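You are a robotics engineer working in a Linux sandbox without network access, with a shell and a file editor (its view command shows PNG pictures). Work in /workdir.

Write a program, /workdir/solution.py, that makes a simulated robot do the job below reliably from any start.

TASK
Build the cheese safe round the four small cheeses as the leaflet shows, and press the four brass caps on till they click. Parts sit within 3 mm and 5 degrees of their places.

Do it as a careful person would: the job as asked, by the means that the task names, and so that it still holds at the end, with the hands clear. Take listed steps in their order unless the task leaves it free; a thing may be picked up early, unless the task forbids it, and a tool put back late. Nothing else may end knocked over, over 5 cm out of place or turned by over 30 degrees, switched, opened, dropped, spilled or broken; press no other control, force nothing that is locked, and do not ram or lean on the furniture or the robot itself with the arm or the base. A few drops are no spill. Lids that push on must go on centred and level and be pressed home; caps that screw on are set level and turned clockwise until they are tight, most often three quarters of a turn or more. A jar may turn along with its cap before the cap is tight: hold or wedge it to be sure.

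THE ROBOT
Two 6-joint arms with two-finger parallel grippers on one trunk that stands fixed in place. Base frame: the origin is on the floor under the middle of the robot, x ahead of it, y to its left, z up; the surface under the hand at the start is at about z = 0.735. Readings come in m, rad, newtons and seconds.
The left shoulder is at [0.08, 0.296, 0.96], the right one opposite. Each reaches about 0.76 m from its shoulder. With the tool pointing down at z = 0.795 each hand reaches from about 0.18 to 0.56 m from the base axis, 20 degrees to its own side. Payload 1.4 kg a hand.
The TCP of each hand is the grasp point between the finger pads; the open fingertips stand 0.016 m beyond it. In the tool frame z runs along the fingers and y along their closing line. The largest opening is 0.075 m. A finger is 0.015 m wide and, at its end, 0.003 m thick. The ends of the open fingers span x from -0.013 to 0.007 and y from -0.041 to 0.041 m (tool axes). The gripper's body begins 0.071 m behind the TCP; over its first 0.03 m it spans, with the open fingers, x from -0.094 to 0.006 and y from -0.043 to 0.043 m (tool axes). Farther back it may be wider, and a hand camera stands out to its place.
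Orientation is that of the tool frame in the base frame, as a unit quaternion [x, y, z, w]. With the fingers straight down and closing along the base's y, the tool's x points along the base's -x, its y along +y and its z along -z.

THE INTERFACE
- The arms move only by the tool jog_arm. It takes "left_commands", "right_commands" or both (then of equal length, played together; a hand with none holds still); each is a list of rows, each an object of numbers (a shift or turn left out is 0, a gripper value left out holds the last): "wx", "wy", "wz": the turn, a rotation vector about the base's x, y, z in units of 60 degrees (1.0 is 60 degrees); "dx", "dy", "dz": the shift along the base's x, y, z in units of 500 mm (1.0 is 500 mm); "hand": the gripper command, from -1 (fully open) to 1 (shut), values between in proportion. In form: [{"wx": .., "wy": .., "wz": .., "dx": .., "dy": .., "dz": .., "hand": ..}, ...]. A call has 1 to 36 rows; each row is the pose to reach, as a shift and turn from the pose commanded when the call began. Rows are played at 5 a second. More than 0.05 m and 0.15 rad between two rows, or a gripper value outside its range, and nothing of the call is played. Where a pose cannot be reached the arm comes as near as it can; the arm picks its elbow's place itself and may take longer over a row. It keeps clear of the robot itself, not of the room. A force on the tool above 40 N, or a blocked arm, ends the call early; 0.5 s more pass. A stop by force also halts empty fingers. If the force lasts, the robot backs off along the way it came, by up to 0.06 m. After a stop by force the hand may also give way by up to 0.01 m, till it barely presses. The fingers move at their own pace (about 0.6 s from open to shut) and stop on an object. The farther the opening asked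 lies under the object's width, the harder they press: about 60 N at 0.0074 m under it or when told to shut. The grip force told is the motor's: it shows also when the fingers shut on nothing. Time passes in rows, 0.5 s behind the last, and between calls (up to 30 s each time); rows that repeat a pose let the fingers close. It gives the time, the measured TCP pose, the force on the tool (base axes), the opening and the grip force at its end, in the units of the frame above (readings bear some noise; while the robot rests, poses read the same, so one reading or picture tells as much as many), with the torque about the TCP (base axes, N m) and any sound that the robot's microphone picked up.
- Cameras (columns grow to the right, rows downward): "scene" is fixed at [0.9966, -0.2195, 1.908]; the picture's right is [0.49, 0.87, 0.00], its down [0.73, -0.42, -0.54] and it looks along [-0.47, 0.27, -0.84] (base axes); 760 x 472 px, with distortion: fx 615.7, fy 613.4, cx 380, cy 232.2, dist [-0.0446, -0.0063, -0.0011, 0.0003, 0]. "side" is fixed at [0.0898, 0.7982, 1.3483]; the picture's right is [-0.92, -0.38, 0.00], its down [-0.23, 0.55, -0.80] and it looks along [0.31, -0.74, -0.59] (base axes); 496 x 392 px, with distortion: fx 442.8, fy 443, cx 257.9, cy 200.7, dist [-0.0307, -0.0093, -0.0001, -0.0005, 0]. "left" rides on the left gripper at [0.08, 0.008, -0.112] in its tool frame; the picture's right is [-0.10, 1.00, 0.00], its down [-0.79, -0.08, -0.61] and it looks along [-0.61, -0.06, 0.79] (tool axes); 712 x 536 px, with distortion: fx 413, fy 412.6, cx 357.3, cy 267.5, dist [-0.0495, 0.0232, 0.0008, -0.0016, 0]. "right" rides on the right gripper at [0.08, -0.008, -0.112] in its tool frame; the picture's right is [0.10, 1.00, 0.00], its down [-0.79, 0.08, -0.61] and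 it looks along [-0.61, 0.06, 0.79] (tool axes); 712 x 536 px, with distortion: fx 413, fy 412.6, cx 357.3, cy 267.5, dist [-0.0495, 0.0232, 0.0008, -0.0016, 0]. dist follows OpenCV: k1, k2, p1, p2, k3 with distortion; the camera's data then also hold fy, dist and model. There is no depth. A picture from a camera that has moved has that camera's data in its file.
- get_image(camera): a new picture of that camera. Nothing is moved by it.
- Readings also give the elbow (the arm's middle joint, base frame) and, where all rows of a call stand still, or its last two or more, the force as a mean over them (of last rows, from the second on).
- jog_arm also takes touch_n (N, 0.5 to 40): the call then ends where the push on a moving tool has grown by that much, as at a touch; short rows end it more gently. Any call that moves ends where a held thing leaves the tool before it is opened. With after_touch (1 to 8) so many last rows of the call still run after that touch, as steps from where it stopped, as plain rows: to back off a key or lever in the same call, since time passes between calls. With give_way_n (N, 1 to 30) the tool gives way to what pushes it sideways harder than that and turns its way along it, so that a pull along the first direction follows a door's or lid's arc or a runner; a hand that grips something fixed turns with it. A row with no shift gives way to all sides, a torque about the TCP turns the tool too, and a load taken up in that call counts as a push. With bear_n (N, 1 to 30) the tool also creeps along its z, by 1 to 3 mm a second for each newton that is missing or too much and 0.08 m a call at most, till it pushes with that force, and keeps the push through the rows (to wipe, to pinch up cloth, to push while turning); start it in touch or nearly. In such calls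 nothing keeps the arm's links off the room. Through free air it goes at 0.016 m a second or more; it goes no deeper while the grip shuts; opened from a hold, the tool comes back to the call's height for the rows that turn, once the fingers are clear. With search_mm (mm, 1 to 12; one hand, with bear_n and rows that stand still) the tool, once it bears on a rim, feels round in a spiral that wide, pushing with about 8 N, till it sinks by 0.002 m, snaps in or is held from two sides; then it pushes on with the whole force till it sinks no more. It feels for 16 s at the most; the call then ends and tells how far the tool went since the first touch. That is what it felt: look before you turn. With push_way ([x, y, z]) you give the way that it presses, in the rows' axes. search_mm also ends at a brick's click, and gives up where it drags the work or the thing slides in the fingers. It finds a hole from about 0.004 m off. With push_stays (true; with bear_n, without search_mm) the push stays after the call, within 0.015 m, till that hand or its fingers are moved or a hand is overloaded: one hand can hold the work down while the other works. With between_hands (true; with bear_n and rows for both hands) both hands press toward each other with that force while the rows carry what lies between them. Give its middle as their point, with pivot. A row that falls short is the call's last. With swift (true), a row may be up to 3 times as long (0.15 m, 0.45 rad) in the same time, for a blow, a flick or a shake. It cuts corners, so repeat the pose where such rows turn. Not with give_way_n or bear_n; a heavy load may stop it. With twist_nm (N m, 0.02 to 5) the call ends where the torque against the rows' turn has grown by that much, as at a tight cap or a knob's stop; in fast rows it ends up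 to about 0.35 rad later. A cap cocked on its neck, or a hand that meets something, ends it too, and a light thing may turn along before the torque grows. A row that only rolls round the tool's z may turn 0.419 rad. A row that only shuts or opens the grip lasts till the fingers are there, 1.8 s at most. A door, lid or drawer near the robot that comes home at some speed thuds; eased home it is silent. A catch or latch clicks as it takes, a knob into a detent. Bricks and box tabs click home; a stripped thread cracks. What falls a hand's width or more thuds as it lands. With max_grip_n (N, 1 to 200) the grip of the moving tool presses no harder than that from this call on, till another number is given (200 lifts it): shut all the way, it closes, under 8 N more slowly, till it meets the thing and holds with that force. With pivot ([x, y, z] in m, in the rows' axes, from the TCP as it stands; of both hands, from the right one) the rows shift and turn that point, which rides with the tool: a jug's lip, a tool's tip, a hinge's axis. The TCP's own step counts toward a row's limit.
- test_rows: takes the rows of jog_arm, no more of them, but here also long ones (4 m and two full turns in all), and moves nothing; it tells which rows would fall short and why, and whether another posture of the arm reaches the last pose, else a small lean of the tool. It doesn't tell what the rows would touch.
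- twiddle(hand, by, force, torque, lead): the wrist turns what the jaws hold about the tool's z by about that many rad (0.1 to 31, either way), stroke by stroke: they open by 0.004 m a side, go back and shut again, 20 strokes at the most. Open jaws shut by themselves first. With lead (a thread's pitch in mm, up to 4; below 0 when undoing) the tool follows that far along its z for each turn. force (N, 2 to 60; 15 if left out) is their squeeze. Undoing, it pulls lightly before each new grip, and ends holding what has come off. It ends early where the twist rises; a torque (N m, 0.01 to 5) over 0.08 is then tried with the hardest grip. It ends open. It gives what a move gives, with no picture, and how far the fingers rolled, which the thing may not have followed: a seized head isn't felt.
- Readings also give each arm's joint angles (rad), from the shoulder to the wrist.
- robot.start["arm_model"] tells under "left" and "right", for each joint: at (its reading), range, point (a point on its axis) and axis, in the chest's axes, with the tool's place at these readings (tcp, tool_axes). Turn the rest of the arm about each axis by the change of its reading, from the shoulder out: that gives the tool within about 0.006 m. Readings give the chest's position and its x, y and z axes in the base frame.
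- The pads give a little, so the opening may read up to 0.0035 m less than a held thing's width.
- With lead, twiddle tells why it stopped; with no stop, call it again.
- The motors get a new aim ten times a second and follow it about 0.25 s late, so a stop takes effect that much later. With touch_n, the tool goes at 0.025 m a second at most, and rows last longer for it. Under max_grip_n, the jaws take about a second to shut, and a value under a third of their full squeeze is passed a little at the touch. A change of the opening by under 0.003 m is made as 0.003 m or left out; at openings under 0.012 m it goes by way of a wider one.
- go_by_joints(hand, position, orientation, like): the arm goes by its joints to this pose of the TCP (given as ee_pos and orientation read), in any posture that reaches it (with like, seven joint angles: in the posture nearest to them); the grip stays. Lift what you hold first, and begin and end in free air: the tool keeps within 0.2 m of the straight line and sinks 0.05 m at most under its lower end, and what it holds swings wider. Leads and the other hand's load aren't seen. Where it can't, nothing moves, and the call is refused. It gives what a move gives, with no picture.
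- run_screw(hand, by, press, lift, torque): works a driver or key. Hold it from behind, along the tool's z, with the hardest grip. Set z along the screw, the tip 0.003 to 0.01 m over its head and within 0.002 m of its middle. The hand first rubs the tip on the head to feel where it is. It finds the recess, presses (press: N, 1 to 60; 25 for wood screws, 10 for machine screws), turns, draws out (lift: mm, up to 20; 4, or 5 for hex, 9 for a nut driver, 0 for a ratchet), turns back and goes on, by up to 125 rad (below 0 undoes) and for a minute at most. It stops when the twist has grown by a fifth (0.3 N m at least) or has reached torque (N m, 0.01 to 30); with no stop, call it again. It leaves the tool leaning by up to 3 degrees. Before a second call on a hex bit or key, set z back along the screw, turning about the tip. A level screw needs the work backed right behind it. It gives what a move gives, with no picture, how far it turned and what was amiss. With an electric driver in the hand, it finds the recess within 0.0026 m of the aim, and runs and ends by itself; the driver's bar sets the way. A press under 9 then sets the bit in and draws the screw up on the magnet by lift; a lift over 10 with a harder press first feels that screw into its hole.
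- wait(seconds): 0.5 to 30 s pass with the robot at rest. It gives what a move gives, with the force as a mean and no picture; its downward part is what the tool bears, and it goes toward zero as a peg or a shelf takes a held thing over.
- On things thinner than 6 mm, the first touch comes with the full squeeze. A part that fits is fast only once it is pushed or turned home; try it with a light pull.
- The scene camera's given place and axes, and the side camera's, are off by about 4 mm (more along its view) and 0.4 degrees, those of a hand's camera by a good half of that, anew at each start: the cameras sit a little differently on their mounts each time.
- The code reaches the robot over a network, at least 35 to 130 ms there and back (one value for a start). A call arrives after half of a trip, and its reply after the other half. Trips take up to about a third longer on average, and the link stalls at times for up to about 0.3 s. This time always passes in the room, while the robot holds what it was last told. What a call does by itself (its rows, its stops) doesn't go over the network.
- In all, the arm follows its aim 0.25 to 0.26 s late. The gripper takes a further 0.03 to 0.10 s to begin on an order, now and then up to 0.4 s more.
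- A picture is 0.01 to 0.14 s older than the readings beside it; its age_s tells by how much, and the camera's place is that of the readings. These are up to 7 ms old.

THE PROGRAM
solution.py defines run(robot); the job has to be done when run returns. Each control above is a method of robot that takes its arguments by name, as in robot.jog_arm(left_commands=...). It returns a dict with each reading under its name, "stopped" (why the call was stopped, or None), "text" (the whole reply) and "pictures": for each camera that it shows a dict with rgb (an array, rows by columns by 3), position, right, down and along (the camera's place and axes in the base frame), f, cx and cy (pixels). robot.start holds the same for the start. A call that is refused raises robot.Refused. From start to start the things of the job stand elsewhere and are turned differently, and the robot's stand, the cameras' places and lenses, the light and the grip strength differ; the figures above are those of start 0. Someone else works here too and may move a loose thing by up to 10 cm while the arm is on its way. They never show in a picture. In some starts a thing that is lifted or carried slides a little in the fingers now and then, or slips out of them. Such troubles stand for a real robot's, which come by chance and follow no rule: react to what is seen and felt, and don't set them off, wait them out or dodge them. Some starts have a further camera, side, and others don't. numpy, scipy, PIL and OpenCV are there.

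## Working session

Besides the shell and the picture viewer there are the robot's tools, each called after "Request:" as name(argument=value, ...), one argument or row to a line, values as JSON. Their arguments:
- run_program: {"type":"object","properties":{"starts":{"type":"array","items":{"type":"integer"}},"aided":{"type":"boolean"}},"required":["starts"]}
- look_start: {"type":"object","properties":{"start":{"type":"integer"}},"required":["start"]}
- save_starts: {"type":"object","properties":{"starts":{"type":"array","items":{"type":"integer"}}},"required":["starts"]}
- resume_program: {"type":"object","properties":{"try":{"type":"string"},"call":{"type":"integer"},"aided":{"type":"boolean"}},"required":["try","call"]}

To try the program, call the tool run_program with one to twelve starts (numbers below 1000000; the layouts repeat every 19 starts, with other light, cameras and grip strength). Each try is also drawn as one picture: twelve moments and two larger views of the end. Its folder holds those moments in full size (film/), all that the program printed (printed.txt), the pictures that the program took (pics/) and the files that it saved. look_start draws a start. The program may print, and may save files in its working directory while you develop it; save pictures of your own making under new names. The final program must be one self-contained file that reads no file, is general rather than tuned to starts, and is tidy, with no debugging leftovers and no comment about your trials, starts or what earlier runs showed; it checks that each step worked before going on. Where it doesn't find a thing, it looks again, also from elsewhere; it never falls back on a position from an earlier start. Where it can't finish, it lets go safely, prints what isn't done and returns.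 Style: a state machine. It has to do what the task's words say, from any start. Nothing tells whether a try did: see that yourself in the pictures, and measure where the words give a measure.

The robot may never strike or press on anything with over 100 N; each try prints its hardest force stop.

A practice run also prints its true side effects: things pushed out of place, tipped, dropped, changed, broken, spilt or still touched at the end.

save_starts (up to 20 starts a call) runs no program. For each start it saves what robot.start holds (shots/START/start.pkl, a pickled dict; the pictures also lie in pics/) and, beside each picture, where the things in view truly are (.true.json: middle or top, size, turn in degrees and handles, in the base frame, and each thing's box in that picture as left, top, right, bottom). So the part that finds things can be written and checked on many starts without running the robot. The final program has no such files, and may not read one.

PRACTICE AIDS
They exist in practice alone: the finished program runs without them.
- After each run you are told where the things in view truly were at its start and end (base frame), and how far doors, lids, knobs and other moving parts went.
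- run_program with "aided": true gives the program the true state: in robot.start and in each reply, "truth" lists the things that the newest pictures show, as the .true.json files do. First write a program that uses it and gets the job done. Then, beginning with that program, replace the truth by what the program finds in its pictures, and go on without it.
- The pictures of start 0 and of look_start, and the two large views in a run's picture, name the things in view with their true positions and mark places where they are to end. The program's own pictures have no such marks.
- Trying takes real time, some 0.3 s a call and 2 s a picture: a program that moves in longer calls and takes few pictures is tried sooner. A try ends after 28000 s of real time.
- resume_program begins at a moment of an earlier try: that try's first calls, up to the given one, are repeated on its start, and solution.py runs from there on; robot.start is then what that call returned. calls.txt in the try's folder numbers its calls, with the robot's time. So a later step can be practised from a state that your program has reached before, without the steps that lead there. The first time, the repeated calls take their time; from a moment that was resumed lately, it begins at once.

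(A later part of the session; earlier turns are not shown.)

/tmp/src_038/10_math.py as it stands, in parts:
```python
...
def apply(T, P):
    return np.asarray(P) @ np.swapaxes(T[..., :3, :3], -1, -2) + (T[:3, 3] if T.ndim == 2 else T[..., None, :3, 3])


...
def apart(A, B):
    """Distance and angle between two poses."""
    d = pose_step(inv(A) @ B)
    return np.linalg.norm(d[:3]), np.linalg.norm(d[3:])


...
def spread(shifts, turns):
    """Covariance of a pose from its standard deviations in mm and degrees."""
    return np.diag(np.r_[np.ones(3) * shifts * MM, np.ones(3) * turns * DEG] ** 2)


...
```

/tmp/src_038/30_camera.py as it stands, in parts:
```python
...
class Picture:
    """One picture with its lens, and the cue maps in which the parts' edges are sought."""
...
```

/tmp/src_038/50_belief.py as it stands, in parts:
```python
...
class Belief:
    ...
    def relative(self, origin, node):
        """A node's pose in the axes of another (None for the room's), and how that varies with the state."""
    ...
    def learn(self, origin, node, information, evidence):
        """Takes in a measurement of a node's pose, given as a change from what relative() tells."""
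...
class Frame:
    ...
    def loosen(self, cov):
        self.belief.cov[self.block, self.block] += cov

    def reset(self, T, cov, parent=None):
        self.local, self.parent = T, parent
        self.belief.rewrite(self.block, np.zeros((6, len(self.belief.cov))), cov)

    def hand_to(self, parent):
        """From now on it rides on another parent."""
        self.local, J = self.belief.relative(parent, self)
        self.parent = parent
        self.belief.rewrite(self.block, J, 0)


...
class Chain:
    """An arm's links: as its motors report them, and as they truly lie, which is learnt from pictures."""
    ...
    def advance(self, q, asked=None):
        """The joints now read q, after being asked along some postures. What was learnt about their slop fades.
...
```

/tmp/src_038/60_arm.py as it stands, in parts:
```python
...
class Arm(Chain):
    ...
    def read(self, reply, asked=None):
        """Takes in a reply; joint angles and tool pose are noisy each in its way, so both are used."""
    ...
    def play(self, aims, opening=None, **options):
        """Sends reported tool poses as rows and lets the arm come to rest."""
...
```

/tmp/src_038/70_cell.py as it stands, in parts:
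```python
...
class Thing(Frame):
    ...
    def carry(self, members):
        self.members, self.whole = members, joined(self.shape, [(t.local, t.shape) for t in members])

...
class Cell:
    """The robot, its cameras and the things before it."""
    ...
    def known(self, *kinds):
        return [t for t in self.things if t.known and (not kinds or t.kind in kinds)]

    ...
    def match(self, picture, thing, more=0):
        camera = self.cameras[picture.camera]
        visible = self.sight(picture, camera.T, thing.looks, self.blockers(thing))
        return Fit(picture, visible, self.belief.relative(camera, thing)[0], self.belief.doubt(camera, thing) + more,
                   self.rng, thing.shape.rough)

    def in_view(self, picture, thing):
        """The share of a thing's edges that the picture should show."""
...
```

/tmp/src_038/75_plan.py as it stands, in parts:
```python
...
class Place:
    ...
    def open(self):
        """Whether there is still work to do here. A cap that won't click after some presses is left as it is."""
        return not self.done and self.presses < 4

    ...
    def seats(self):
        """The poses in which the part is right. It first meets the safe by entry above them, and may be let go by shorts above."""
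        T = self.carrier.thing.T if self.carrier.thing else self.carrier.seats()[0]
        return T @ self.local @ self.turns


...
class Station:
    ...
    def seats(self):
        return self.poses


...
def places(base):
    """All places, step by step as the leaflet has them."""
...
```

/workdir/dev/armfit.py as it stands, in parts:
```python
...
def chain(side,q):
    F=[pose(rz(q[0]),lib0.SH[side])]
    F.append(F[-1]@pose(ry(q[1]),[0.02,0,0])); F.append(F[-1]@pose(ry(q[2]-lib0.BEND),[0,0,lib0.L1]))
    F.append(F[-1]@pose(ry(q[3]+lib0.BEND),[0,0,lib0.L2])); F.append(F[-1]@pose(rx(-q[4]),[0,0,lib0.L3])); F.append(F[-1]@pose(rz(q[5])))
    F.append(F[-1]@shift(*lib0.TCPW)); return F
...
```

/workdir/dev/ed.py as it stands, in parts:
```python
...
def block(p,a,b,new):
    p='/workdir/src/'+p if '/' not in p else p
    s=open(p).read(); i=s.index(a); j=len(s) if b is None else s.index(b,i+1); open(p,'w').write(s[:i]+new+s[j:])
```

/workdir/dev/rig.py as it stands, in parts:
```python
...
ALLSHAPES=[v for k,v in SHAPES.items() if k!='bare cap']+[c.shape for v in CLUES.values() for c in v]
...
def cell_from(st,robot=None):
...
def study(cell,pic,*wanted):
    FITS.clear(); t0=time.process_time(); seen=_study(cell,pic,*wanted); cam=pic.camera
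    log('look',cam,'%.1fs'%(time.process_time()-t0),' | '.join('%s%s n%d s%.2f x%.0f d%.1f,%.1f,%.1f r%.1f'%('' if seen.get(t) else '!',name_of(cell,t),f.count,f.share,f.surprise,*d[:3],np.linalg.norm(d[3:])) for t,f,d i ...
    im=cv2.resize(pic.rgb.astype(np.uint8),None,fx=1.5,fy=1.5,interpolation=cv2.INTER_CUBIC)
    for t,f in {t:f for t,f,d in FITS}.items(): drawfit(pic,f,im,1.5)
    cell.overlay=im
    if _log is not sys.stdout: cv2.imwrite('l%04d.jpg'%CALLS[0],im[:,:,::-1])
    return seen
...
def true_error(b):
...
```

View /workdir/v/a.png

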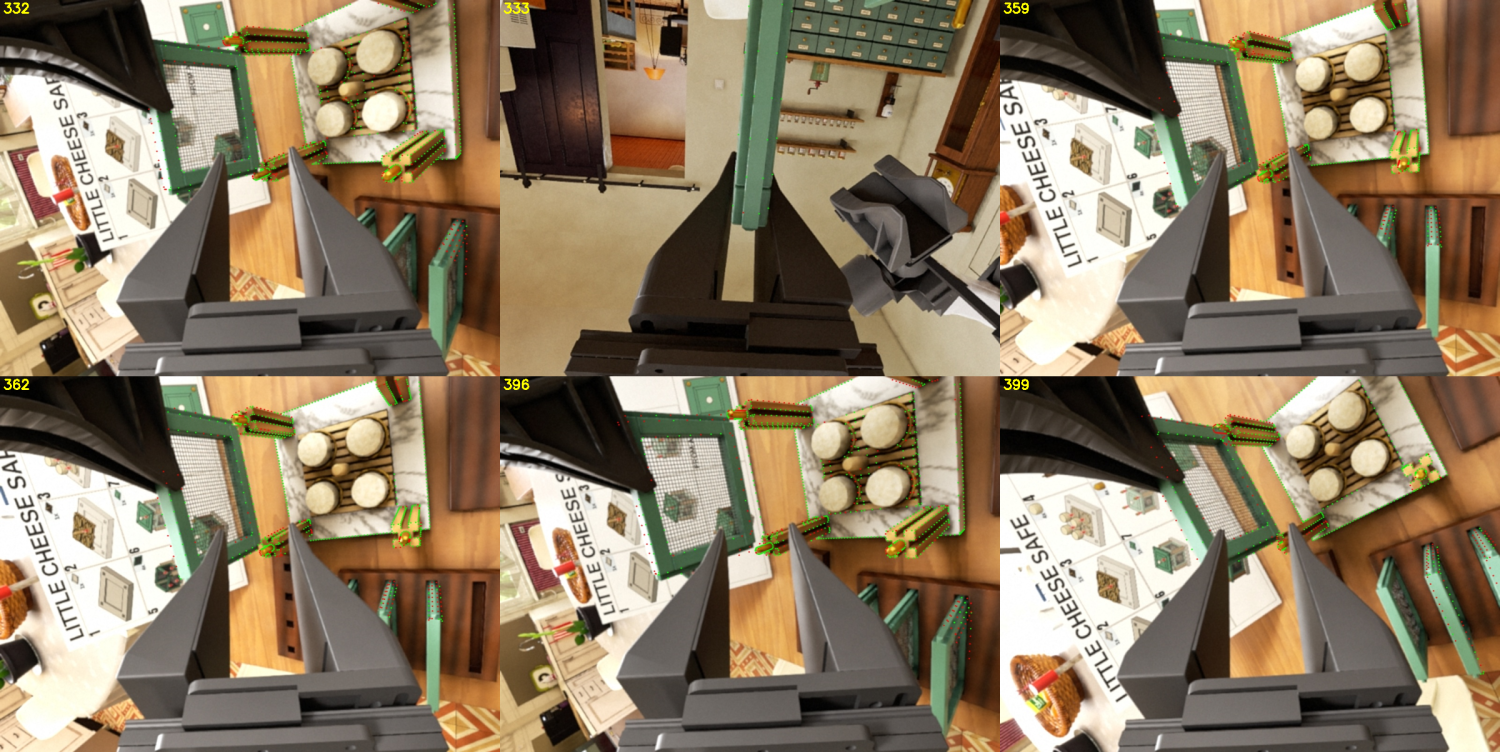

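```bash
cd /workdir; cat src/50_belief.py
```

```text
# ---------------------------------------------------------------- where things are, and how surely

class Belief:
    """One Kalman filter over the arms' errors, the cameras' errors and the poses of all things."""

    def __init__(self):
        self.cov, self.nodes = np.zeros((0, 0)), []

    def add(self, node, cov):
        node.block = slice(len(self.cov), len(self.cov) + len(cov))
        self.cov = np.pad(self.cov, (0, len(cov)))
        self.cov[node.block, node.block] = cov
        self.nodes.append(node)

    def relative(self, origin, node):
        """A node's pose in the axes of another (None for the room's), and how that varies with the state."""
        T, J = node.locate()
        if origin is None:
            return T, J
        A, K = origin.locate()
        T = inv(A) @ T
        return T, J - adjoint(inv(T)) @ K

    def doubt(self, origin, node):
        J = self.relative(origin, node)[1]
        return J @ self.cov @ J.T

    def learn(self, origin, node, information, evidence):
        """Takes in a measurement of a node's pose, given as a change from what relative() tells."""
        T, J = self.relative(origin, node)
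        shared = self.cov @ J.T
        prior = J @ shared
        mix = np.linalg.inv(np.eye(6) + information @ prior)
        wanted = T @ step_pose(prior @ mix @ evidence)
        self.correct(shared @ mix @ evidence)
        rest = pose_step(inv(self.relative(origin, node)[0]) @ wanted)
        self.correct(shared @ mix @ information @ rest)
        self.cov -= shared @ mix @ information @ shared.T
        self.cov = (self.cov + self.cov.T) / 2

    def correct(self, change):
        for node in self.nodes:
            node.correct(change[node.block])

    def rewrite(self, block, J, noise):
        """Replaces some states by J times the old state, plus noise."""
        rows = J @ self.cov
        own = rows @ J.T + noise
        self.cov[block], self.cov[:, block] = rows, rows.T
        self.cov[block, block] = own


class Frame:
    """A pose that rides on a parent, or stands in the room."""

    def __init__(self, belief, T, cov, parent=None):
        self.belief, self.local, self.parent = belief, T, parent
        belief.add(self, cov)

    @property
    def T(self):
        return self.local if self.parent is None else self.parent.T @ self.local

    def locate(self):
        T, J = (np.eye(4), np.zeros((6, len(self.belief.cov)))) if self.parent is None else self.parent.locate()
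        J = adjoint(inv(self.local)) @ J
        J[:, self.block] += np.eye(6)
        return T @ self.local, J

    def correct(self, change):
        self.local = self.local @ step_pose(change)

    def loosen(self, cov):
        self.belief.cov[self.block, self.block] += cov

    def reset(self, T, cov, parent=None):
        self.local, self.parent = T, parent
        self.belief.rewrite(self.block, np.zeros((6, len(self.belief.cov))), cov)

    def hand_to(self, parent):
        """From now on it rides on another parent."""
        self.local, J = self.belief.relative(parent, self)
        self.parent = parent
        self.belief.rewrite(self.block, J, 0)


# ---------------------------------------------------------------- an arm's chain
# Joints: swing, shoulder, elbow, wrist pitch, wrist yaw and roll, all zero with the arm straight up.

UPPER_ARM, FOREARM, WRIST, BEND = 0.264, 0.25225, 0.074, 0.2402
WRIST_TO_TCP = shift(0.044, 0, 0.16635)
JOINT_AXES = (2, 1, 1, 1, 0, 2)
LOWEST = np.array([-2.5, -1.5359, 0.0349, -1.5359, -1.5359, -2.0595])
HIGHEST = np.array([2.5, 2.0595, 3.0543, 1.5359, 1.5359, 2.0595])
WEIGHTS = ((1, 0.13, 1.2), (2, 0.12, 1.0), (3, 0.04, 0.45), (4, 0.03, 0.4), (5, 0.08, 0.6))   # link, reach, kg


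class Chain:
    """An arm's links: as its motors report them, and as they truly lie, which is learnt from pictures."""

    LINKS, SAG, PLAY, SLOP = slice(0, 36), slice(36, 40), 40, slice(41, 47)
    SLOP_SIZE = np.array([0.1, 0.07, 0.08, 0.12, 0.1, 0.1]) * DEG

    def __init__(self, belief, side, q):
        self.belief, self.q, self.slack = belief, q, 0.0
        self.root = np.array([0.06, 0.3 if side == "left" else -0.3, 0.96])
        self.drawn = [shift(*self.root), shift(0.02, 0, 0), pose(ry(-BEND), (0, 0, UPPER_ARM)),
                      pose(ry(BEND), (0, 0, FOREARM)), shift(0, 0, WRIST), np.eye(4)]
        self.errors = np.zeros(47)
        self.errors[self.SAG], self.errors[self.PLAY] = np.array([0.03, 0.03, 0.4, 0.4]) * DEG, 0.15 * DEG
        links = np.repeat([(7 * MM, 0.7 * DEG)] + [(0.7 * MM, 0.08 * DEG)] * 5, 3, 1)
        links[np.arange(6), 3 + np.array(JOINT_AXES)] = np.array([1.5, 1.5, 1.5, 2.5, 2.5, 3]) * DEG
        belief.add(self, np.diag(np.r_[links.ravel(), np.array([0.06, 0.08, 0.25, 0.3, 0.05]) * DEG, self.SLOP_SIZE] ** 2))
        self.correct(0)

    def correct(self, change):
        self.errors += change
        self.built = [D @ step_pose(e) for D, e in zip(self.drawn, self.errors[self.LINKS].reshape(6, 6))]

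    @staticmethod
    def unfold(links, q):
        frames = [np.eye(4)]
        for j, link in enumerate(links):
            frames.append(frames[-1] @ link @ pose(turn_about(JOINT_AXES[j], q[..., j])))
        return frames[1:] + [frames[-1] @ WRIST_TO_TCP]

    def reported(self, q):
        """The tool's pose as the robot reads and takes it."""
        return self.unfold(self.drawn, q)[-1]

    def strain(self, q):
        """The torques that the arm's weight puts on shoulder, elbow and wrist."""
        F = self.unfold(self.drawn, q)
        moments = [(k, kg * 9.81, F[k][..., :3, 3] + reach * F[k][..., :3, 2]) for k, reach, kg in WEIGHTS]
        return np.stack([sum(w * (np.cross(UP, p - F[j][..., :3, 3]) * F[j][..., :3, JOINT_AXES[j]]).sum(-1)
                             for k, w, p in moments if k >= j) for j in range(1, 5)], -1)

    def frames(self, q):
        """Where the links and, last, the tool truly lie at these joint readings."""
        true = q + self.errors[self.SLOP]
        true[..., 0] += self.slack * self.errors[self.PLAY]
        true[..., 1:5] += self.errors[self.SAG] * self.strain(q)
        return self.unfold(self.built, true)

    @property
    def T(self):
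        return self.frames(self.q)[-1]

    def locate(self):
        F = self.frames(self.q)
        back, own = inv(F[-1]), np.zeros((6, len(self.errors)))
        for j in range(6):
            own[:, 6 * j:6 * j + 6] = adjoint(back @ (F[j - 1] if j else np.eye(4)) @ self.built[j])
        joints = own[:, np.arange(6) * 6 + 3 + JOINT_AXES]
        own[:, self.SAG], own[:, self.PLAY], own[:, self.SLOP] = joints[:, 1:5] * self.strain(self.q), joints[:, 0] * self.slack, joints
        J = np.zeros((6, len(self.belief.cov)))
        J[:, self.block] = own
        return F[-1], J

    def advance(self, q, asked=None):
        """The joints now read q, after being asked along some postures. What was learnt about their slop fades.
        The swing joint has play: the arm trails its motor, from -1 to 1 times that play."""
        asked = q[None] if asked is None else asked
        way = np.maximum(np.abs(asked - self.q).max(0) - 0.3 * DEG, np.abs(q - self.q))
        keep = np.exp(-(way + 0.3 * way.max()) / (np.array([1, 12, 12, 12, 12, 5]) * DEG))
        block = slice(self.block.start + self.SLOP.start, self.block.stop)
        J = np.zeros((6, len(self.belief.cov)))
        J[:, block] = np.diag(keep)
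        self.belief.rewrite(block, J, np.diag(self.SLOP_SIZE ** 2 * (1 - keep ** 2)))
        self.errors[self.SLOP] *= keep
        friction, swing = min(abs(asked[-1, 0] - q[0]), 0.4 * DEG), self.q[0]
        for aim, lag in [(a, friction + 0.02 * DEG) for a in asked[:, 0]] + [(q[0], 0.08 * DEG)]:
            step = np.clip(swing, aim - lag, aim + lag) - swing
            swing, self.slack = swing + step, np.clip(self.slack - step / max(self.errors[self.PLAY], 0.05 * DEG), -1, 1)
        self.q = q

    def joints_for_reported(self, T):
        """Joint readings for reported tool poses; out of reach, those of the stretched arm."""
        W = (T @ inv(WRIST_TO_TCP))[..., :3, 3] - self.root
        swing = heading(W)
        M = rz(-swing) @ T[..., :3, :3]
        yaw, pitch = -np.arcsin(np.clip(M[..., 1, 2], -1, 1)), np.arctan2(M[..., 0, 2], M[..., 2, 2]) % (2 * np.pi)
        N = rx(-yaw) @ ry(-pitch) @ M
        out, up = np.hypot(W[..., 0], W[..., 1]) - 0.02 - WRIST * np.sin(pitch), W[..., 2] - WRIST * np.cos(pitch)
        fold = np.arccos(np.clip((out ** 2 + up ** 2 - UPPER_ARM ** 2 - FOREARM ** 2) / (2 * UPPER_ARM * FOREARM), -1, 1))
        shoulder = np.arctan2(out, up) - np.arctan2(FOREARM * np.sin(fold), UPPER_ARM + FOREARM * np.cos(fold))
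        return np.stack([swing, shoulder, fold + BEND, pitch - shoulder - fold - BEND, yaw, heading(N[..., 0])], -1)

    def joints_for(self, T, rounds=4):
        """Joint readings that truly bring the tool to T, and how many rad are to spare (below 0: out of reach)."""
        q = self.joints_for_reported(T)
        for _ in range(rounds):
            q = self.joints_for_reported(T @ inv(self.frames(q)[-1]) @ self.reported(q))
        return q, self.spare(q)

    @staticmethod
    def spare(q):
        limits = np.minimum(q - LOWEST, HIGHEST - q).min(-1)
        return np.minimum(np.minimum(limits, q[..., 2] - BEND - 0.15), 1.35 - np.abs(q[..., 4]))
```

```bash
cd /workdir; cat > /tmp/sl.py <<'E'
import re,glob,numpy as np,collections
rows=[]
for f in sorted(glob.glob('/workdir/runs/03[58]_start*/log.txt')):
    for l in open(f):
        if ' look ' not in l: continue
        m=re.findall(r'(!?)([a-z]+)(\d) n(\d+) s([\d.]+) x(\d+) d(\S+),(\S+),(\S+) r([\d.]+)',l)
        by=collections.defaultdict(list)
        for a in m: by[a[1]+a[2]].append((int(a[3]),float(a[4]),int(a[5]),np.linalg.norm([float(x) for x in a[6:9]]),float(a[9])))
        for k,v in by.items():
            rows.append((f.split('/')[-2],int(l[1:l.index(']')]),k,v))
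for kind in ('base','roof','rack','panel','post','cheese','cap'):
    R=[r for r in rows if r[2][:-1]==kind]; first=np.array([r[3][0][1] for r in R])
    acc=[]
    for r in R:
        v=r[3]
        if len(v)>2:
            best=v[1]; 
            for o in v[2:]:
                if o[1]*(o[2]<30)>max(.66,best[1]*(best[2]<30)+.12): best=o
            if best is not v[1]: acc.append((r[0],r[1],v[1],best))
    print(kind,len(R),'first share pct',np.percentile(first,[1,5,10,25,50,75]).round(2),'retry',sum(len(r[3])>1 for r in R),'slip accepted',len(acc))
    if kind=='base':
        for a in acc: print('  ',a[0],a[1],'n%d s%.2f x%d -> n%d s%.2f d%.1f r%.1f'%(*a[2][:3],a[3][0],a[3][1],a[3][3],a[3][4]))
E
python3 /tmp/sl.py | cut -c1-150 | awk 'NR<70 || !/^   /'
```

```text
base 4122 first share pct [0.35 0.56 0.65 0.76 0.85 0.92] retry 489 slip accepted 276
   035_start38 231 n282 s0.48 x3 -> n280 s0.87 d1.2 r0.1
   035_start38 262 n258 s0.69 x1 -> n256 s0.92 d1.7 r0.2
   035_start38 281 n180 s0.50 x4 -> n179 s0.95 d2.6 r0.5
   035_start38 325 n481 s0.62 x1 -> n484 s0.90 d1.0 r0.1
   035_start38 333 n413 s0.71 x6 -> n413 s0.94 d0.7 r0.2
   035_start38 367 n499 s0.62 x3 -> n499 s0.89 d1.6 r0.6
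   035_start38 411 n706 s0.56 x1 -> n710 s0.89 d1.2 r0.3
   035_start38 412 n311 s0.42 x2 -> n302 s0.74 d1.8 r0.9
   035_start38 418 n690 s0.71 x7 -> n678 s0.88 d2.2 r0.7
   035_start38 419 n293 s0.31 x15 -> n305 s0.70 d2.3 r0.5
   035_start38 422 n703 s0.69 x10 -> n700 s0.88 d2.2 r0.3
   035_start38 423 n369 s0.35 x6 -> n360 s0.76 d3.5 r0.2
   035_start38 455 n750 s0.62 x1 -> n743 s0.86 d0.8 r0.2
   035_start38 521 n279 s0.71 x1 -> n282 s0.90 d0.4 r0.2
   035_start38 666 n51 s0.59 x0 -> n48 s0.88 d1.7 r0.4
   035_start38 684 n46 s0.55 x0 -> n43 s0.87 d2.5 r0.9
   035_start39 186 n55 s0.70 x2 -> n57 s0.90 d1.5 r0.3
   035_start39 243 n480 s0.70 x5 -> n481 s0.94 d1.3 r0.3
   035_start39 272 n155 s0.59 x1 -> n155 s0.93 d0.9 r0.1
   035_start39 309 n535 s0.70 x1 -> n534 s0.93 d1.1 r0.3
   035_start39 354 n517 s0.46 x1 -> n540 s0.93 d1.4 r0.2
   035_start39 402 n483 s0.70 x1 -> n472 s0.84 d0.8 r0.2
   035_start39 443 n803 s0.55 x2 -> n801 s0.87 d0.8 r0.1
   035_start39 473 n138 s0.64 x1 -> n133 s0.79 d1.7 r0.1
   035_start39 649 n50 s0.58 x1 -> n49 s0.92 d0.5 r0.4
   035_start39 710 n52 s0.58 x0 -> n52 s0.72 d1.3 r0.6
   035_start40 248 n184 s0.66 x1 -> n184 s0.89 d1.2 r0.2
   035_start40 309 n61 s0.64 x0 -> n60 s0.93 d0.4 r0.3
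   035_start40 341 n528 s0.62 x7 -> n529 s0.92 d1.2 r0.1
   035_start40 374 n729 s0.62 x1 -> n730 s0.93 d0.9 r0.1
   035_start40 386 n737 s0.69 x2 -> n733 s0.90 d0.7 r0.1
   035_start40 421 n622 s0.70 x1 -> n623 s0.91 d0.6 r0.1
   035_start41 42 n259 s0.64 x4 -> n269 s0.94 d1.5 r0.4
   035_start41 46 n295 s0.71 x5 -> n297 s0.95 d1.0 r0.1
   035_start41 194 n72 s0.41 x0 -> n75 s0.89 d1.8 r0.2
   035_start41 223 n237 s0.59 x2 -> n238 s0.79 d0.9 r0.7
   035_start41 331 n474 s0.64 x1 -> n488 s0.94 d0.9 r0.2
   035_start41 360 n360 s0.57 x1 -> n355 s0.82 d2.0 r0.7
   035_start41 393 n597 s0.59 x1 -> n610 s0.81 d1.7 r0.7
   035_start41 407 n462 s0.61 x2 -> n461 s0.75 d0.8 r0.4
   035_start41 440 n582 s0.60 x1 -> n573 s0.82 d0.7 r0.5
   035_start41 453 n311 s0.60 x9 -> n311 s0.74 d0.6 r0.6
   035_start41 508 n469 s0.63 x1 -> n475 s0.81 d0.6 r0.1
   035_start41 543 n194 s0.69 x1 -> n192 s0.87 d1.0 r0.2
   035_start41 572 n194 s0.57 x1 -> n192 s0.80 d0.9 r0.2
   035_start41 690 n49 s0.58 x0 -> n46 s0.82 d1.5 r0.8
   035_start45 212 n180 s0.55 x1 -> n177 s0.84 d1.6 r0.2
   035_start45 325 n123 s0.52 x21 -> n135 s0.80 d5.7 r1.3
   035_start45 328 n276 s0.53 x7 -> n272 s0.77 d1.0 r1.2
   035_start45 467 n736 s0.68 x4 -> n733 s0.88 d0.6 r0.1
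   035_start45 649 n513 s0.47 x2 -> n505 s0.72 d1.4 r1.2
   035_start45 650 n204 s0.54 x7 -> n212 s0.68 d1.4 r0.9
   035_start45 655 n507 s0.60 x3 -> n504 s0.74 d1.5 r1.3
   035_start45 662 n517 s0.60 x2 -> n516 s0.77 d0.7 r0.9
   035_start45 666 n558 s0.48 x1 -> n553 s0.78 d0.8 r1.1
   035_start45 667 n324 s0.42 x16 -> n325 s0.73 d1.8 r0.2
   035_start45 715 n591 s0.61 x2 -> n588 s0.77 d0.7 r0.1
   035_start46 229 n364 s0.64 x2 -> n381 s0.89 d0.9 r0.1
   035_start46 285 n322 s0.72 x5 -> n335 s0.92 d1.0 r0.2
   035_start46 349 n575 s0.67 x1 -> n584 s0.92 d1.1 r0.1
   035_start46 400 n485 s0.59 x2 -> n498 s0.91 d1.1 r0.2
   035_start46 484 n791 s0.65 x1 -> n808 s0.78 d0.7 r0.1
   035_start46 509 n212 s0.71 x0 -> n204 s0.84 d2.9 r0.8
   035_start46 519 n50 s0.70 x1 -> n47 s0.87 d3.6 r1.6
   035_start46 532 n61 s0.67 x4 -> n57 s0.83 d2.2 r0.9
   035_start46 536 n108 s0.60 x3 -> n109 s0.78 d1.9 r0.6
   035_start47 30 n145 s0.36 x2 -> n139 s0.90 d3.0 r0.1
   035_start47 238 n158 s0.46 x1 -> n160 s0.93 d2.1 r0.5
roof 1571 first share pct [0.35 0.55 0.67 0.85 0.93 0.97] retry 3 slip accepted 3
rack 1571 first share pct [0.3  0.43 0.56 0.65 0.72 0.77] retry 467 slip accepted 116
panel 3819 first share pct [0.19 0.38 0.5  0.67 0.8  0.89] retry 540 slip accepted 188
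post 1527 first share pct [0.42 0.6  0.7  0.79 0.85 0.9 ] retry 30 slip accepted 20
cheese 956 first share pct [0.48 0.65 0.7  0.77 0.84 0.91] retry 123 slip accepted 70
cap 767 first share pct [0.43 0.65 0.73 0.84 0.91 0.95] retry 70 slip accepted 52
```

```bash
cd /workdir; cat dev/load.py dev/truth.py dev/ed.py; cat src/26_hand.py | head -60; python3 - <<'E'
import pickle
st=pickle.load(open('/workdir/runs/038_start64/s0332.pkl','rb'))
print(st.keys(), st['extra'].keys()); print(st['extra']['truth'][:3])
for c,d in st['nodes'][:1]+st['nodes'][2:4]: print(c,{k:(v if not hasattr(v,'shape') else v.shape) for k,v in d.items()})
E
```

```text
import glob,sys,pickle,os,json,time
sys.path.insert(0,'/workdir/dev')
for _f in sorted(glob.glob('/workdir/src/*.py')):
    exec(compile(open(_f).read(),_f,'exec'))
from sheet import sheet
from zoom import crop
np.set_printoptions(precision=3,suppress=True,linewidth=200)
def dots(im,uv,col,s=1,r=1):
    for u in uv:
        if abs(u).max()<3000: cv2.circle(im,tuple((((u+.5)*s-.5)*16).astype(int)),int(r*16),col,-1,cv2.LINE_AA,4)
    return im
def drawfit(pic,f,im=None,s=1):
    if im is None: im=cv2.resize(pic.rgb.astype(np.uint8),None,fx=s,fy=s,interpolation=cv2.INTER_CUBIC)
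    if f.count:
        uv=pic.project(apply(f.T,f.edges[:,AT])); dots(im,uv[f.found],(0,255,0),s); dots(im,uv[~f.found],(255,0,0),s)
    return im
def things_of(s):
    out=[]
    for f in sorted(glob.glob(f'/workdir/shots/{s}/pics/*.true.json')):
        for t in json.load(open(f))['things']:
            if not any(t['name']==u['name'] and t['centre']==u['centre'] for u in out): out.append(t)
    return out
def true_pose(t):
    k=[k for k in ('base','roof','panel','rack','post','cheese','cap') if k in t['name']]
    if not k: return None,None
    k=k[0]; h=t['size'][2]/2
    R=rz(np.radians(t['yaw']))@ry(np.radians(t['tilt']) if (t['tilt']>60 or k=='cap') else 0)
    return k,pose(R,t['centre'])@shift(0,0,-h)
def layout(s):
    D={k:[] for k in SHAPES}
    for t in things_of(s):
        k,T=true_pose(t)
        if k: D[k].append(T)
    return D
def sub(p,*pairs):
    p='/workdir/src/'+p if '/' not in p else p
    s=open(p).read()
    for a,b in pairs:
        assert s.count(a)==1,(p,a,s.count(a)); s=s.replace(a,b)
    open(p,'w').write(s)
def block(p,a,b,new):
    p='/workdir/src/'+p if '/' not in p else p
    s=open(p).read(); i=s.index(a); j=len(s) if b is None else s.index(b,i+1); open(p,'w').write(s[:i]+new+s[j:])


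# ---------------------------------------------------------------- the hand
# A finger's sections, in mm along the tool's z: its rear edge's x, and its inner and outer face's y from the pad.

FINGER = np.array([(15.2, -4.5, 0, 2.6), (11.3, -8, 0, 3.2), (1.5, -17, 0, 5), (-12.2, -29, 0.8, 7.4),
                   (-30, -45.4, 1.9, 14.8), (-44, -62, 2.5, 20.7), (-57, -94, 3, 25), (-71, -94, 3, 25)])
FINGER_FRONT, WIDEST = 6.5, 0.075
MOUNTS = {"left": pose(rot([-0.49668, -0.54725, 1.60188]), [0.0795, 0.0079, -0.1112]),
          "right": pose(rot([-0.53382, -0.48385, 1.41534]), [0.0795, -0.0077, -0.112])}


@functools.lru_cache(maxsize=None)
def hand_shape(opening_mm):
    """The gripper as it hides things from a camera, and the outline of its fingers."""
    camera = Solid(apply(pose(ry(-38 * DEG), (0.0795, 0, -0.112)), box(21, 21, (-28, -10)).corners))
    solids, edges = [box((-95, 8), 50, (-110, -68)), box((-20, 9), 50, (-75, -56)), box((0, 85), 7, (-135, -122)), camera], []
    for s in (1, -1):
        def at(x, y, z):
            return np.array([x, s * (opening_mm / 2 + y), z])
        for rows in (FINGER[:4], FINGER[3:6], FINGER[5:]):
            solids.append(Solid([at(x, y, z) * MM for z, rear, *faces in rows for x in (rear, FINGER_FRONT) for y in faces]))
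        for (z0, rear0, inner0, outer0), (z1, rear1, inner1, outer1) in zip(FINGER[:5], FINGER[1:6]):
            edges.append(line(at(FINGER_FRONT, outer0, z0), at(FINGER_FRONT, outer1, z1), (0, -s, 0), (0, 0, 0), DARK, 2.5))
            if z1 > -40:
                edges.append(line(at(rear0, inner0, z0), at(rear1, inner1, z1), (0, s, 0), (0, 0, 0), DARK, 3))
        edges.append(line(at(FINGER_FRONT, 0, 15), at(-4.5, 0, 15), (0, s, 0), (0, 0, 0), DARK, 2.5))
    return Shape(solids, edges)


@functools.lru_cache(maxsize=None)
def hand_balls(opening_mm):
    """The gripper and its camera as balls (x, y, z, radius), to keep them clear of things."""
    balls = []
    for z in (15.2, 10, 4, -3, -11, -20, -30, -42, -55, -68):
        rear, inner, outer = (np.interp(-z, -FINGER[:, 0], FINGER[:, k]) for k in (1, 2, 3))
        r = min((outer - inner) / 2, 7)
        for x in np.linspace(rear + r, FINGER_FRONT - r, int((FINGER_FRONT - rear) / (4 + r)) + 2):
            balls += [(x, s * (opening_mm / 2 + y), min(z, 15.2 - r), r) for s in (1, -1) for y in {inner + r, outer - r}]
    balls += [(x, y, -80, 13) for x in np.linspace(-82, -4, 5) for y in np.linspace(-36, 36, 5)]
    balls += [(-44, 0, z, 36) for z in (-110, -135, -160)]
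    balls += [(x, 0, -123, 10) for x in (0, 20, 40, 60)] + [(87, y, -122, 18) for y in (-9, 9)]
    return np.array(balls) * MM


LIMBS = [(1, Shape([box(45, 45, (-40, 310))])), (2, Shape([box((-65, 35), 42, (-45, 290))])),
         (3, Shape([box(38, 38, (-30, 110)), box((-98, 0), 32, (42, 106))])), (5, Shape([box(32, 32, (-20, 70))]))]
LIMB_BALLS = [(k, np.array([(x, 0, z, r) for x, z, r in balls]) * MM) for k, balls in (
    (1, [(0, 130, 50), (0, 200, 50)]), (2, [(0, 0, 55), (-32, 50, 54), (-22, 115, 46), (-12, 180, 44)]),
    (3, [(0, 0, 46), (-20, 45, 44), (-68, 74, 44)]), (4, [(0, 0, 44)]))]
dict_keys(['cov', 'nodes', 'cameras', 'things', 'call', 'more', 'extra']) dict_keys(['cam', 'truth', 'data'])
[{'name': 'marble base', 'centre': [0.484, 0.112, 0.749], 'size': [0.18, 0.18, 0.028], 'yaw': -88.0, 'tilt': 0, 'foot_top_z': [0.735, 0.763]}, {'name': 'grooved post', 'centre': [0.551, 0.185, 0.821], 'size': [0.022, 0.022, 0.148], 'yaw': -177.0, 'tilt': 0, 'foot_top_z': [0.747, 0.895]}, {'name': 'grooved post', 'centre': [0.416, 0.04, 0.821], 'size': [0.022, 0.022, 0.148], 'yaw': -88.0, 'tilt': 0, 'foot_top_z': [0.747, 0.895]}]
Arm {'side': 'left', 'held': None, 'claims': [], 'signs': (6,), 'q': (6,), 'slack': (), 'root': (3,), 'drawn': [array([[1.  , 0.  , 0.  , 0.06],
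       [0.  , 1.  , 0.  , 0.3 ],
       [0.  , 0.  , 1.  , 0.96],
       [0.  , 0.  , 0.  , 1.  ]]), array([[1.  , 0.  , 0.  , 0.02],
       [0.  , 1.  , 0.  , 0.  ],
       [0.  , 0.  , 1.  , 0.  ],
       [0.  , 0.  , 0.  , 1.  ]]), array([[ 0.97129041,  0.        , -0.23789689,  0.        ],
       [ 0.        ,  1.        ,  0.        ,  0.        ],
       [ 0.23789689,  0.        ,  0.97129041,  0.264     ],
       [ 0.        ,  0.        ,  0.        ,  1.        ]]), array([[ 0.97129041,  0.        ,  0.23789689,  0.        ],
       [ 0.        ,  1.        ,  0.        ,  0.        ],
       [-0.23789689,  0.        ,  0.97129041,  0.25225   ],
       [ 0.        ,  0.        ,  0.        ,  1.        ]]), array([[1.   , 0.   , 0.   , 0.   ],
       [0.   , 1.   , 0.   , 0.   ],
       [0.   , 0.   , 1.   , 0.074],
       [0.   , 0.   , 0.   , 1.   ]]), array([[1., 0., 0., 0.],
       [0., 1., 0., 0.],
       [0., 0., 1., 0.],
       [0., 0., 0., 1.]])], 'errors': (47,), 'block': slice(0, 47, None), 'built': [array([[ 0.99977554,  0.01700824, -0.01263273,  0.04042049],
       [-0.01689788,  0.99981857,  0.00879165,  0.29624235],
       [ 0.01277997, -0.00857621,  0.99988155,  0.96130306],
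       [ 0.        ,  0.        ,  0.        ,  1.        ]]), array([[ 9.99993913e-01,  2.37590693e-05,  3.48904835e-03,
         2.00473695e-02],
       [-2.48026660e-05,  9.99999955e-01,  2.99063433e-04,
         7.74315364e-05],
       [-3.48904109e-03, -2.99148150e-04,  9.99993869e-01,
        -7.19655272e-05],
       [ 0.00000000e+00,  0.00000000e+00,  0.00000000e+00,
         1.00000000e+00]]), array([[ 9.71409907e-01, -1.04417671e-03, -2.37406196e-01,
        -1.08741959e-05],
       [ 1.05233124e-03,  9.99999442e-01, -9.23781468e-05,
         7.99564645e-05],
       [ 2.37406160e-01, -1.60092908e-04,  9.71410464e-01,
         2.62856395e-01],
       [ 0.00000000e+00,  0.00000000e+00,  0.00000000e+00,
         1.00000000e+00]]), array([[ 9.85452469e-01, -5.46196607e-04,  1.69950385e-01,
        -6.51856497e-05],
       [ 4.67063369e-04,  9.99999763e-01,  5.05604784e-04,
         7.69864186e-05],
       [-1.69950621e-01, -4.18871883e-04,  9.85452490e-01,
         2.51621011e-01],
       [ 0.00000000e+00,  0.00000000e+00,  0.00000000e+00,
         1.00000000e+00]]), array([[ 9.99999987e-01,  1.62990550e-04, -7.14041595e-07,
        -2.24503190e-04],
       [-1.62556636e-04,  9.97638669e-01,  6.86808604e-02,
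         9.34801629e-05],
       [ 1.19066867e-05, -6.86808594e-02,  9.97638682e-01,
         7.35562437e-02],
       [ 0.00000000e+00,  0.00000000e+00,  0.00000000e+00,
         1.00000000e+00]]), array([[ 9.99756739e-01, -2.20039067e-02, -1.51353724e-03,
        -2.52790517e-04],
       [ 2.20039087e-02,  9.99757885e-01, -1.53318107e-05,
         1.30316277e-04],
       [ 1.51350814e-03, -1.79756540e-05,  9.99998854e-01,
         1.11067204e-04],
       [ 0.00000000e+00,  0.00000000e+00,  0.00000000e+00,
         1.00000000e+00]])], 'opening': 0.031, 'squeeze': 0.1, 'force': (3,), 'aim': (4, 4), 'sent': (4, 4), 'aim_known': True, 'trim': (6,), 'other': ('node', 1)}
Thing {'local': (4, 4), 'parent': None, 'block': slice(94, 100, None), 'kind': 'base', 'known': True, 'sure': True, 'home': False, 'glances': 0, 'handy': False, 'members': [10, 12, 11, 13], 'shape': 0}
Thing {'local': (4, 4), 'parent': None, 'block': slice(100, 106, None), 'kind': 'roof', 'known': True, 'sure': True, 'home': False, 'glances': 0, 'handy': False, 'members': [], 'shape': 1}
```

```bash
cd /workdir; cat > dev/chain.py <<'E'
# chain.py TAG RUN.. : replays the filter over a run's pictures with the present sources; saves the errors
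import sys; TAG=sys.argv[1]; RUNS=sys.argv[2:]
exec(open('/workdir/dev/rig.py').read())
if os.path.exists('/tmp/patch_%s.py'%TAG): exec(open('/tmp/patch_%s.py'%TAG).read())
Cell.match,Cell.study=globals().get('MATCH',_match),globals().get('STUDY',_study)
def go(run):
    d='/workdir/runs/'+run; files=sorted(glob.glob(d+'/[bs]0*.pkl')+glob.glob(d+'/[bs]1*.pkl'),key=lambda f:(int(f[-8:-4]),f[-9]=='b'))
    C=None; out=[]; ex=None; fresh=False
    for f in files:
        n=int(f[-8:-4])
        if n>MOST: break
        st=pickle.load(open(f,'rb'))
        if f[-9]=='b':
            ex=st['extra']; fresh=True
            if C is None and ex['state']=='overview': C=cell_from(st)
            continue
        if C is None: continue
        state=ex['state']; nodes=st['nodes']; cov=st['cov']; m=ex['move']
        for k,(c,o) in enumerate(nodes):
            t=C.belief.nodes[k]
            if c=='Arm':
                if np.abs(o['q']-t.q).max()>0.1*DEG: t.advance(o['q'],np.array([o['q']+0.6*SHAKE,o['q']]))
                t.q,t.slack,t.opening=o['q'],o['slack'],o['opening']; t.held=o['held'] and C.belief.nodes[o['held'][1]]
        for k,(c,o) in enumerate(nodes):
            t=C.belief.nodes[k]
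            if c!='Thing': continue
            par=o['parent'] and C.belief.nodes[o['parent'][1]]; own=cov[o['block'],o['block']]
            if o['known']:
                if isinstance(par,Arm) and t.parent is not par:
                    t.hand_to(par); t.local=inv(m['hold'])@m['grip']@t.local; t.local[1,3]-=apply(t.local,m['hold'][:3,3])[1]; t.loosen(t.play(1.2)+spread(.3,.8))
                elif not t.known or par is not t.parent or o['home']!=t.home and t.kind in('post','panel') or not o['sure'] or apart(o['local'],t.local)[0]>0.03:
                    t.reset(o['local'].copy(),own.copy()*(1 if par else 2),par)
            t.known,t.sure,t.home,t.shape=o['known'],o['sure'],o['home'],ALLSHAPES[o['shape']]
        for k,(c,o) in enumerate(nodes):
            t=C.belief.nodes[k]
            if c=='Thing' and [C.belief.nodes[i] for i in o['members']]!=t.members: t.carry([C.belief.nodes[i] for i in o['members']])
        data=dict(st['extra']['data']); data['rgb']=cv2.imdecode(data['rgb'],1); pic=Picture(st['extra']['cam'],data)
        wanted=(); thing=ex['now'][1] is not None and C.things[ex['now'][1]]
        if state in('carry','lower','slot_in','press_home','inspect') and isinstance(m['place'],int):
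            base=C.known('base')[0]; steps=places(base); P=sum(steps,[]); P[0].thing=C.known('rack')[0] if thing.kind!='rack' else None
            place=P[m['place']]; wanted=(thing,place.carrier.thing)
            if fresh and state in('carry','press_home'): thing.loosen(thing.play(.5 if state=='carry' else 1))
        elif state in('reach','grasp'): wanted=(thing,)
        fresh=False; t0=time.process_time(); seen=C.study(pic,*wanted); cpu=time.process_time()-t0
        if len(wanted)==2 and state in('carry','lower','slot_in'):
            C.truth=st['extra']['truth']; b=SimpleNamespace(cell=C,thing=thing,seat=lambda:place.seats()[m['turn']]); e=true_error(b).split()
            if e: out.append((run,n,state,thing.kind,pic.camera==m['arm'],*map(float,e[1:4]),float(e[5]),bool(seen.get(thing)),cpu))
    return out
MOST=760
for run in RUNS: pickle.dump(go(run),open('/tmp/chain_%s_%s.pkl'%(TAG,run),'wb'))
E
cat > dev/chs.py <<'E'
import sys,glob,pickle,numpy as np
for tag in sys.argv[1:]:
    runs=sorted(set(f.split('_',2)[2] for f in glob.glob('/tmp/chain_%s_*.pkl'%sys.argv[-1])))
    R=sum((pickle.load(open('/tmp/chain_%s_%s'%(tag,r),'rb')) for r in runs),[])
    keep=[r for i,r in enumerate(R) if r[4] and (r[2]!='carry' or i+1<len(R) and R[i+1][2]!='carry' or i+1<len(R) and R[i+1][3]=='post' and R[i+1][1]>r[1]+12)]
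    print(tag,len(runs),'runs  cpu/look %.2f'%np.mean([r[10] for r in R]))
    for kind in('rack','cheese','post','panel','roof','cap'):
        K=[r for r in keep if r[3]==kind]
        if not K: continue
        e=np.array([np.hypot(r[5],r[6]) for r in K]); z=np.abs([r[7] for r in K]); y=np.abs([r[8] for r in K])
        print('  %-6s n%3d xy mean %.2f p50 %.2f p90 %.2f p97 %.2f max %.1f >2mm %d | z p90 %.1f | yaw p90 %.1f'%(kind,len(K),e.mean(),*np.percentile(e,[50,90,97]),e.max(),(e>2).sum(),np.percentile(z,90),np.percentile(y,90)))
E
export OMP_NUM_THREADS=1; time (python3 dev/chain.py old 038_start59 038_start60 038_start64 038_start65 035_start38 035_start41 & python3 dev/chain.py old 038_start66 038_start69 038_start74 038_start75 035_start45 035_start47; wait); python3 dev/chs.py old
```

```text
old 12 runs  cpu/look 0.21
  cheese n108 xy mean 1.34 p50 0.67 p90 1.60 p97 8.98 max 16.2 >2mm 9 | z p90 1.5 | yaw p90 0.0
  post   n 36 xy mean 0.92 p50 0.92 p90 1.58 p97 1.93 max 2.0 >2mm 1 | z p90 1.7 | yaw p90 2.4
  panel  n291 xy mean 1.74 p50 1.30 p90 3.21 p97 5.60 max 13.4 >2mm 79 | z p90 1.4 | yaw p90 0.9
  roof   n 20 xy mean 0.96 p50 0.88 p90 1.40 p97 1.77 max 2.1 >2mm 1 | z p90 1.7 | yaw p90 0.3
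  cap    n 18 xy mean 0.75 p50 0.70 p90 1.18 p97 1.54 max 1.7 >2mm 0 | z p90 1.2 | yaw p90 0.0
real	5m58.545s
user	10m46.935s
sys	0m16.808s
```

```bash
cd /workdir; cat > /tmp/patch_a.py <<'E'
def _ld(self,cov):
    b=slice(self.block.start+self.SLOP.start,self.block.stop); self.belief.cov[b,b]+=cov
Chain.loosen=_ld
Chain.wobble=lambda self,k: np.diag((k*self.SLOP_SIZE)**2)
def extra(cell,cam,thing,node,cov):
    J=cell.belief.relative(cam,thing)[1][:,node.block][:,-6:]; return J@cov@J.T
def STUDY(self, picture, *wanted):
    eye, members = self.cameras[picture.camera], [m for t in self.things for m in t.members]
    shares = {t: self.in_view(picture, t) for t in self.known() if t in wanted or t.kind in LANDMARKS and t not in members}
    worth = {t: share * LANDMARKS.get(t.kind, 0.2) / max(0.2, np.linalg.norm(t.T[:3, 3] - eye.T[:3, 3]))
             for t, share in shares.items() if share > (0.15 if t in wanted else 0.25)}
    order = sorted(worth, key=worth.get, reverse=True); seen={}; arm=eye.parent
    for k,t in enumerate(order):
        if k<4 or t in wanted:
            slips=[]
            if arm and t.kind in('base','roof') and not isinstance(t.parent,Arm) and not any(seen.values()) and shares[t]>0.25:
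                slips=[(arm,arm.wobble(k)) for k in(3,9)]
            seen[t]=see(self,picture,t,0.72 if t in wanted and t.kind!='base' else 0.62,slips)
    for t in wanted:
        if seen.get(t) is False and t.kind!='base':
            held=isinstance(t.parent,Arm)
            slips=[(t,t.play(s)) for s in((2,6,14) if held and t.kind in LANDMARKS else (2,6))]
            if held and t.parent is not arm: slips=[(t.parent,t.parent.wobble(3))]+slips
            seen[t]=see(self,picture,t,0.55,slips if held or not t.home else [])
    return seen
def see(self, picture, thing, least, slips=()):
    def merit(fit): return fit.share * (fit.surprise < 30)
    cam=self.cameras[picture.camera]
    fit, more = self.match(picture, thing), None
    for node,cov in slips:
        other = self.match(picture, thing, extra(self,cam,thing,node,cov)) if merit(fit) < 0.8 else fit
        if merit(other) > max(0.66, merit(fit) + 0.12): fit, more = other, (node,cov)
    if merit(fit) > least:
        if more: more[0].loosen(more[1])
        self.belief.learn(cam, thing, fit.information, fit.evidence)
    return bool(merit(fit) > least)
E
cat > /tmp/both.sh <<'E'
export OMP_NUM_THREADS=1; cd /workdir; python3 dev/chain.py $1 038_start59 038_start60 038_start64 038_start65 035_start38 035_start41 & python3 dev/chain.py $1 038_start66 038_start69 038_start74 038_start75 035_start45 035_start47; wait; python3 dev/chs.py $1
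E
bash /tmp/both.sh a
```

```text
a 12 runs  cpu/look 0.20
  cheese n107 xy mean 0.76 p50 0.58 p90 1.17 p97 1.47 max 8.8 >2mm 1 | z p90 1.1 | yaw p90 0.0
  post   n 36 xy mean 0.86 p50 0.81 p90 1.22 p97 1.89 max 2.2 >2mm 1 | z p90 1.6 | yaw p90 1.9
  panel  n291 xy mean 1.62 p50 1.02 p90 3.50 p97 5.66 max 13.8 >2mm 76 | z p90 1.2 | yaw p90 1.0
  roof   n 20 xy mean 0.64 p50 0.64 p90 1.00 p97 1.00 max 1.0 >2mm 0 | z p90 1.8 | yaw p90 0.4
  cap    n 18 xy mean 1.12 p50 0.67 p90 1.33 p97 4.60 max 7.9 >2mm 1 | z p90 1.3 | yaw p90 0.0
```

```bash
cd /workdir; cat > dev/chl.py <<'E'
import sys,glob,pickle,numpy as np
tag,kind=sys.argv[1:3]
for f in sorted(glob.glob('/tmp/chain_%s_*.pkl'%tag)):
    R=pickle.load(open(f,'rb')); K=[r for r in R if r[3]==kind and r[4] and r[2]!='carry']
    print(f[-15:-4],' '.join('%d:%.0f,%.0f%s'%(r[1],r[5],r[6],'' if r[9] else '!') if np.hypot(r[5],r[6])>1.9 else '.' for r in K))
E
python3 dev/chl.py a panel;  python3 dev/chl.py a cap;  python3 dev/chl.py a cheese
```

```text
035_start38 313:1,2 316:6,1 319:6,-0 326:6,0 . . . . . . .
035_start41 . . . . . . . . . . . 446:-2,1 . . . . .
035_start45 462:2,3 468:-1,4 474:1,4 480:-1,5 486:1,4 . . . . . . . . . . . . .
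035_start47 . . . . . . . 467:-2,-0 . 476:-2,1 .
038_start59 . . . . . . . . . . . 442:2,-1 . . . . 525:3,-0 . 535:4,-0 . . . . 558:3,0 604:2,-2 . .
038_start60 . . . . . 420:-2,-0 . . . . . . . .
038_start64 328:-1,-3 333:-1,-3 . 347:-0,-2 351:-0,-2 370:-4,0 . . 409:-1,-2 429:-1,-2 432:-1,-2 . 445:-1,-2 . 488:5,1 . . . . . . . . 612:3,-1! 615:3,-1! . . 663:1,-2! 669:-6,-3 . . . . . . . .
038_start65 . . . . . . . . . . . . . 507:5,-3 513:-3,-2 . . . . . 607:-5,1 612:-2,1
038_start66 . . . . . 371:-3,1 . 408:3,-2 . . 450:-3,1 . . . .
038_start69 . . . 349:-4,-0 353:-2,0 358:-4,0 362:-2,-1 365:-3,-0 369:-3,0 . . . 421:-2,0 . . . . . . . .
038_start74 338:-1,-3 344:-1,-4 367:-2,-3! 387:-2,-3! 408:-3,-2! 411:-3,-1! 418:-3,-2! 421:-4,-2! . . . . . . . . . .
038_start75 366:3,-2! 372:3,-2! 376:2,-1! 383:3,-1! . . . . . . . . . .
035_start38 .
035_start41 .
035_start45 
035_start47 .
038_start59 .
038_start60 . . .
038_start64 
038_start65 
038_start66 .
038_start69 .
038_start74 .
038_start75 
035_start38 . 98:-0,9 . . . .
035_start41 . . . .
035_start45 71:2,-1 . . . . .
035_start47 . . . . . .
038_start59 . . . .
038_start60 . . . .
038_start64 . . . .
038_start65 . . . .
038_start66 . . . . .
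038_start69 . . . .
038_start74 . . . . .
038_start75 . . . .
```

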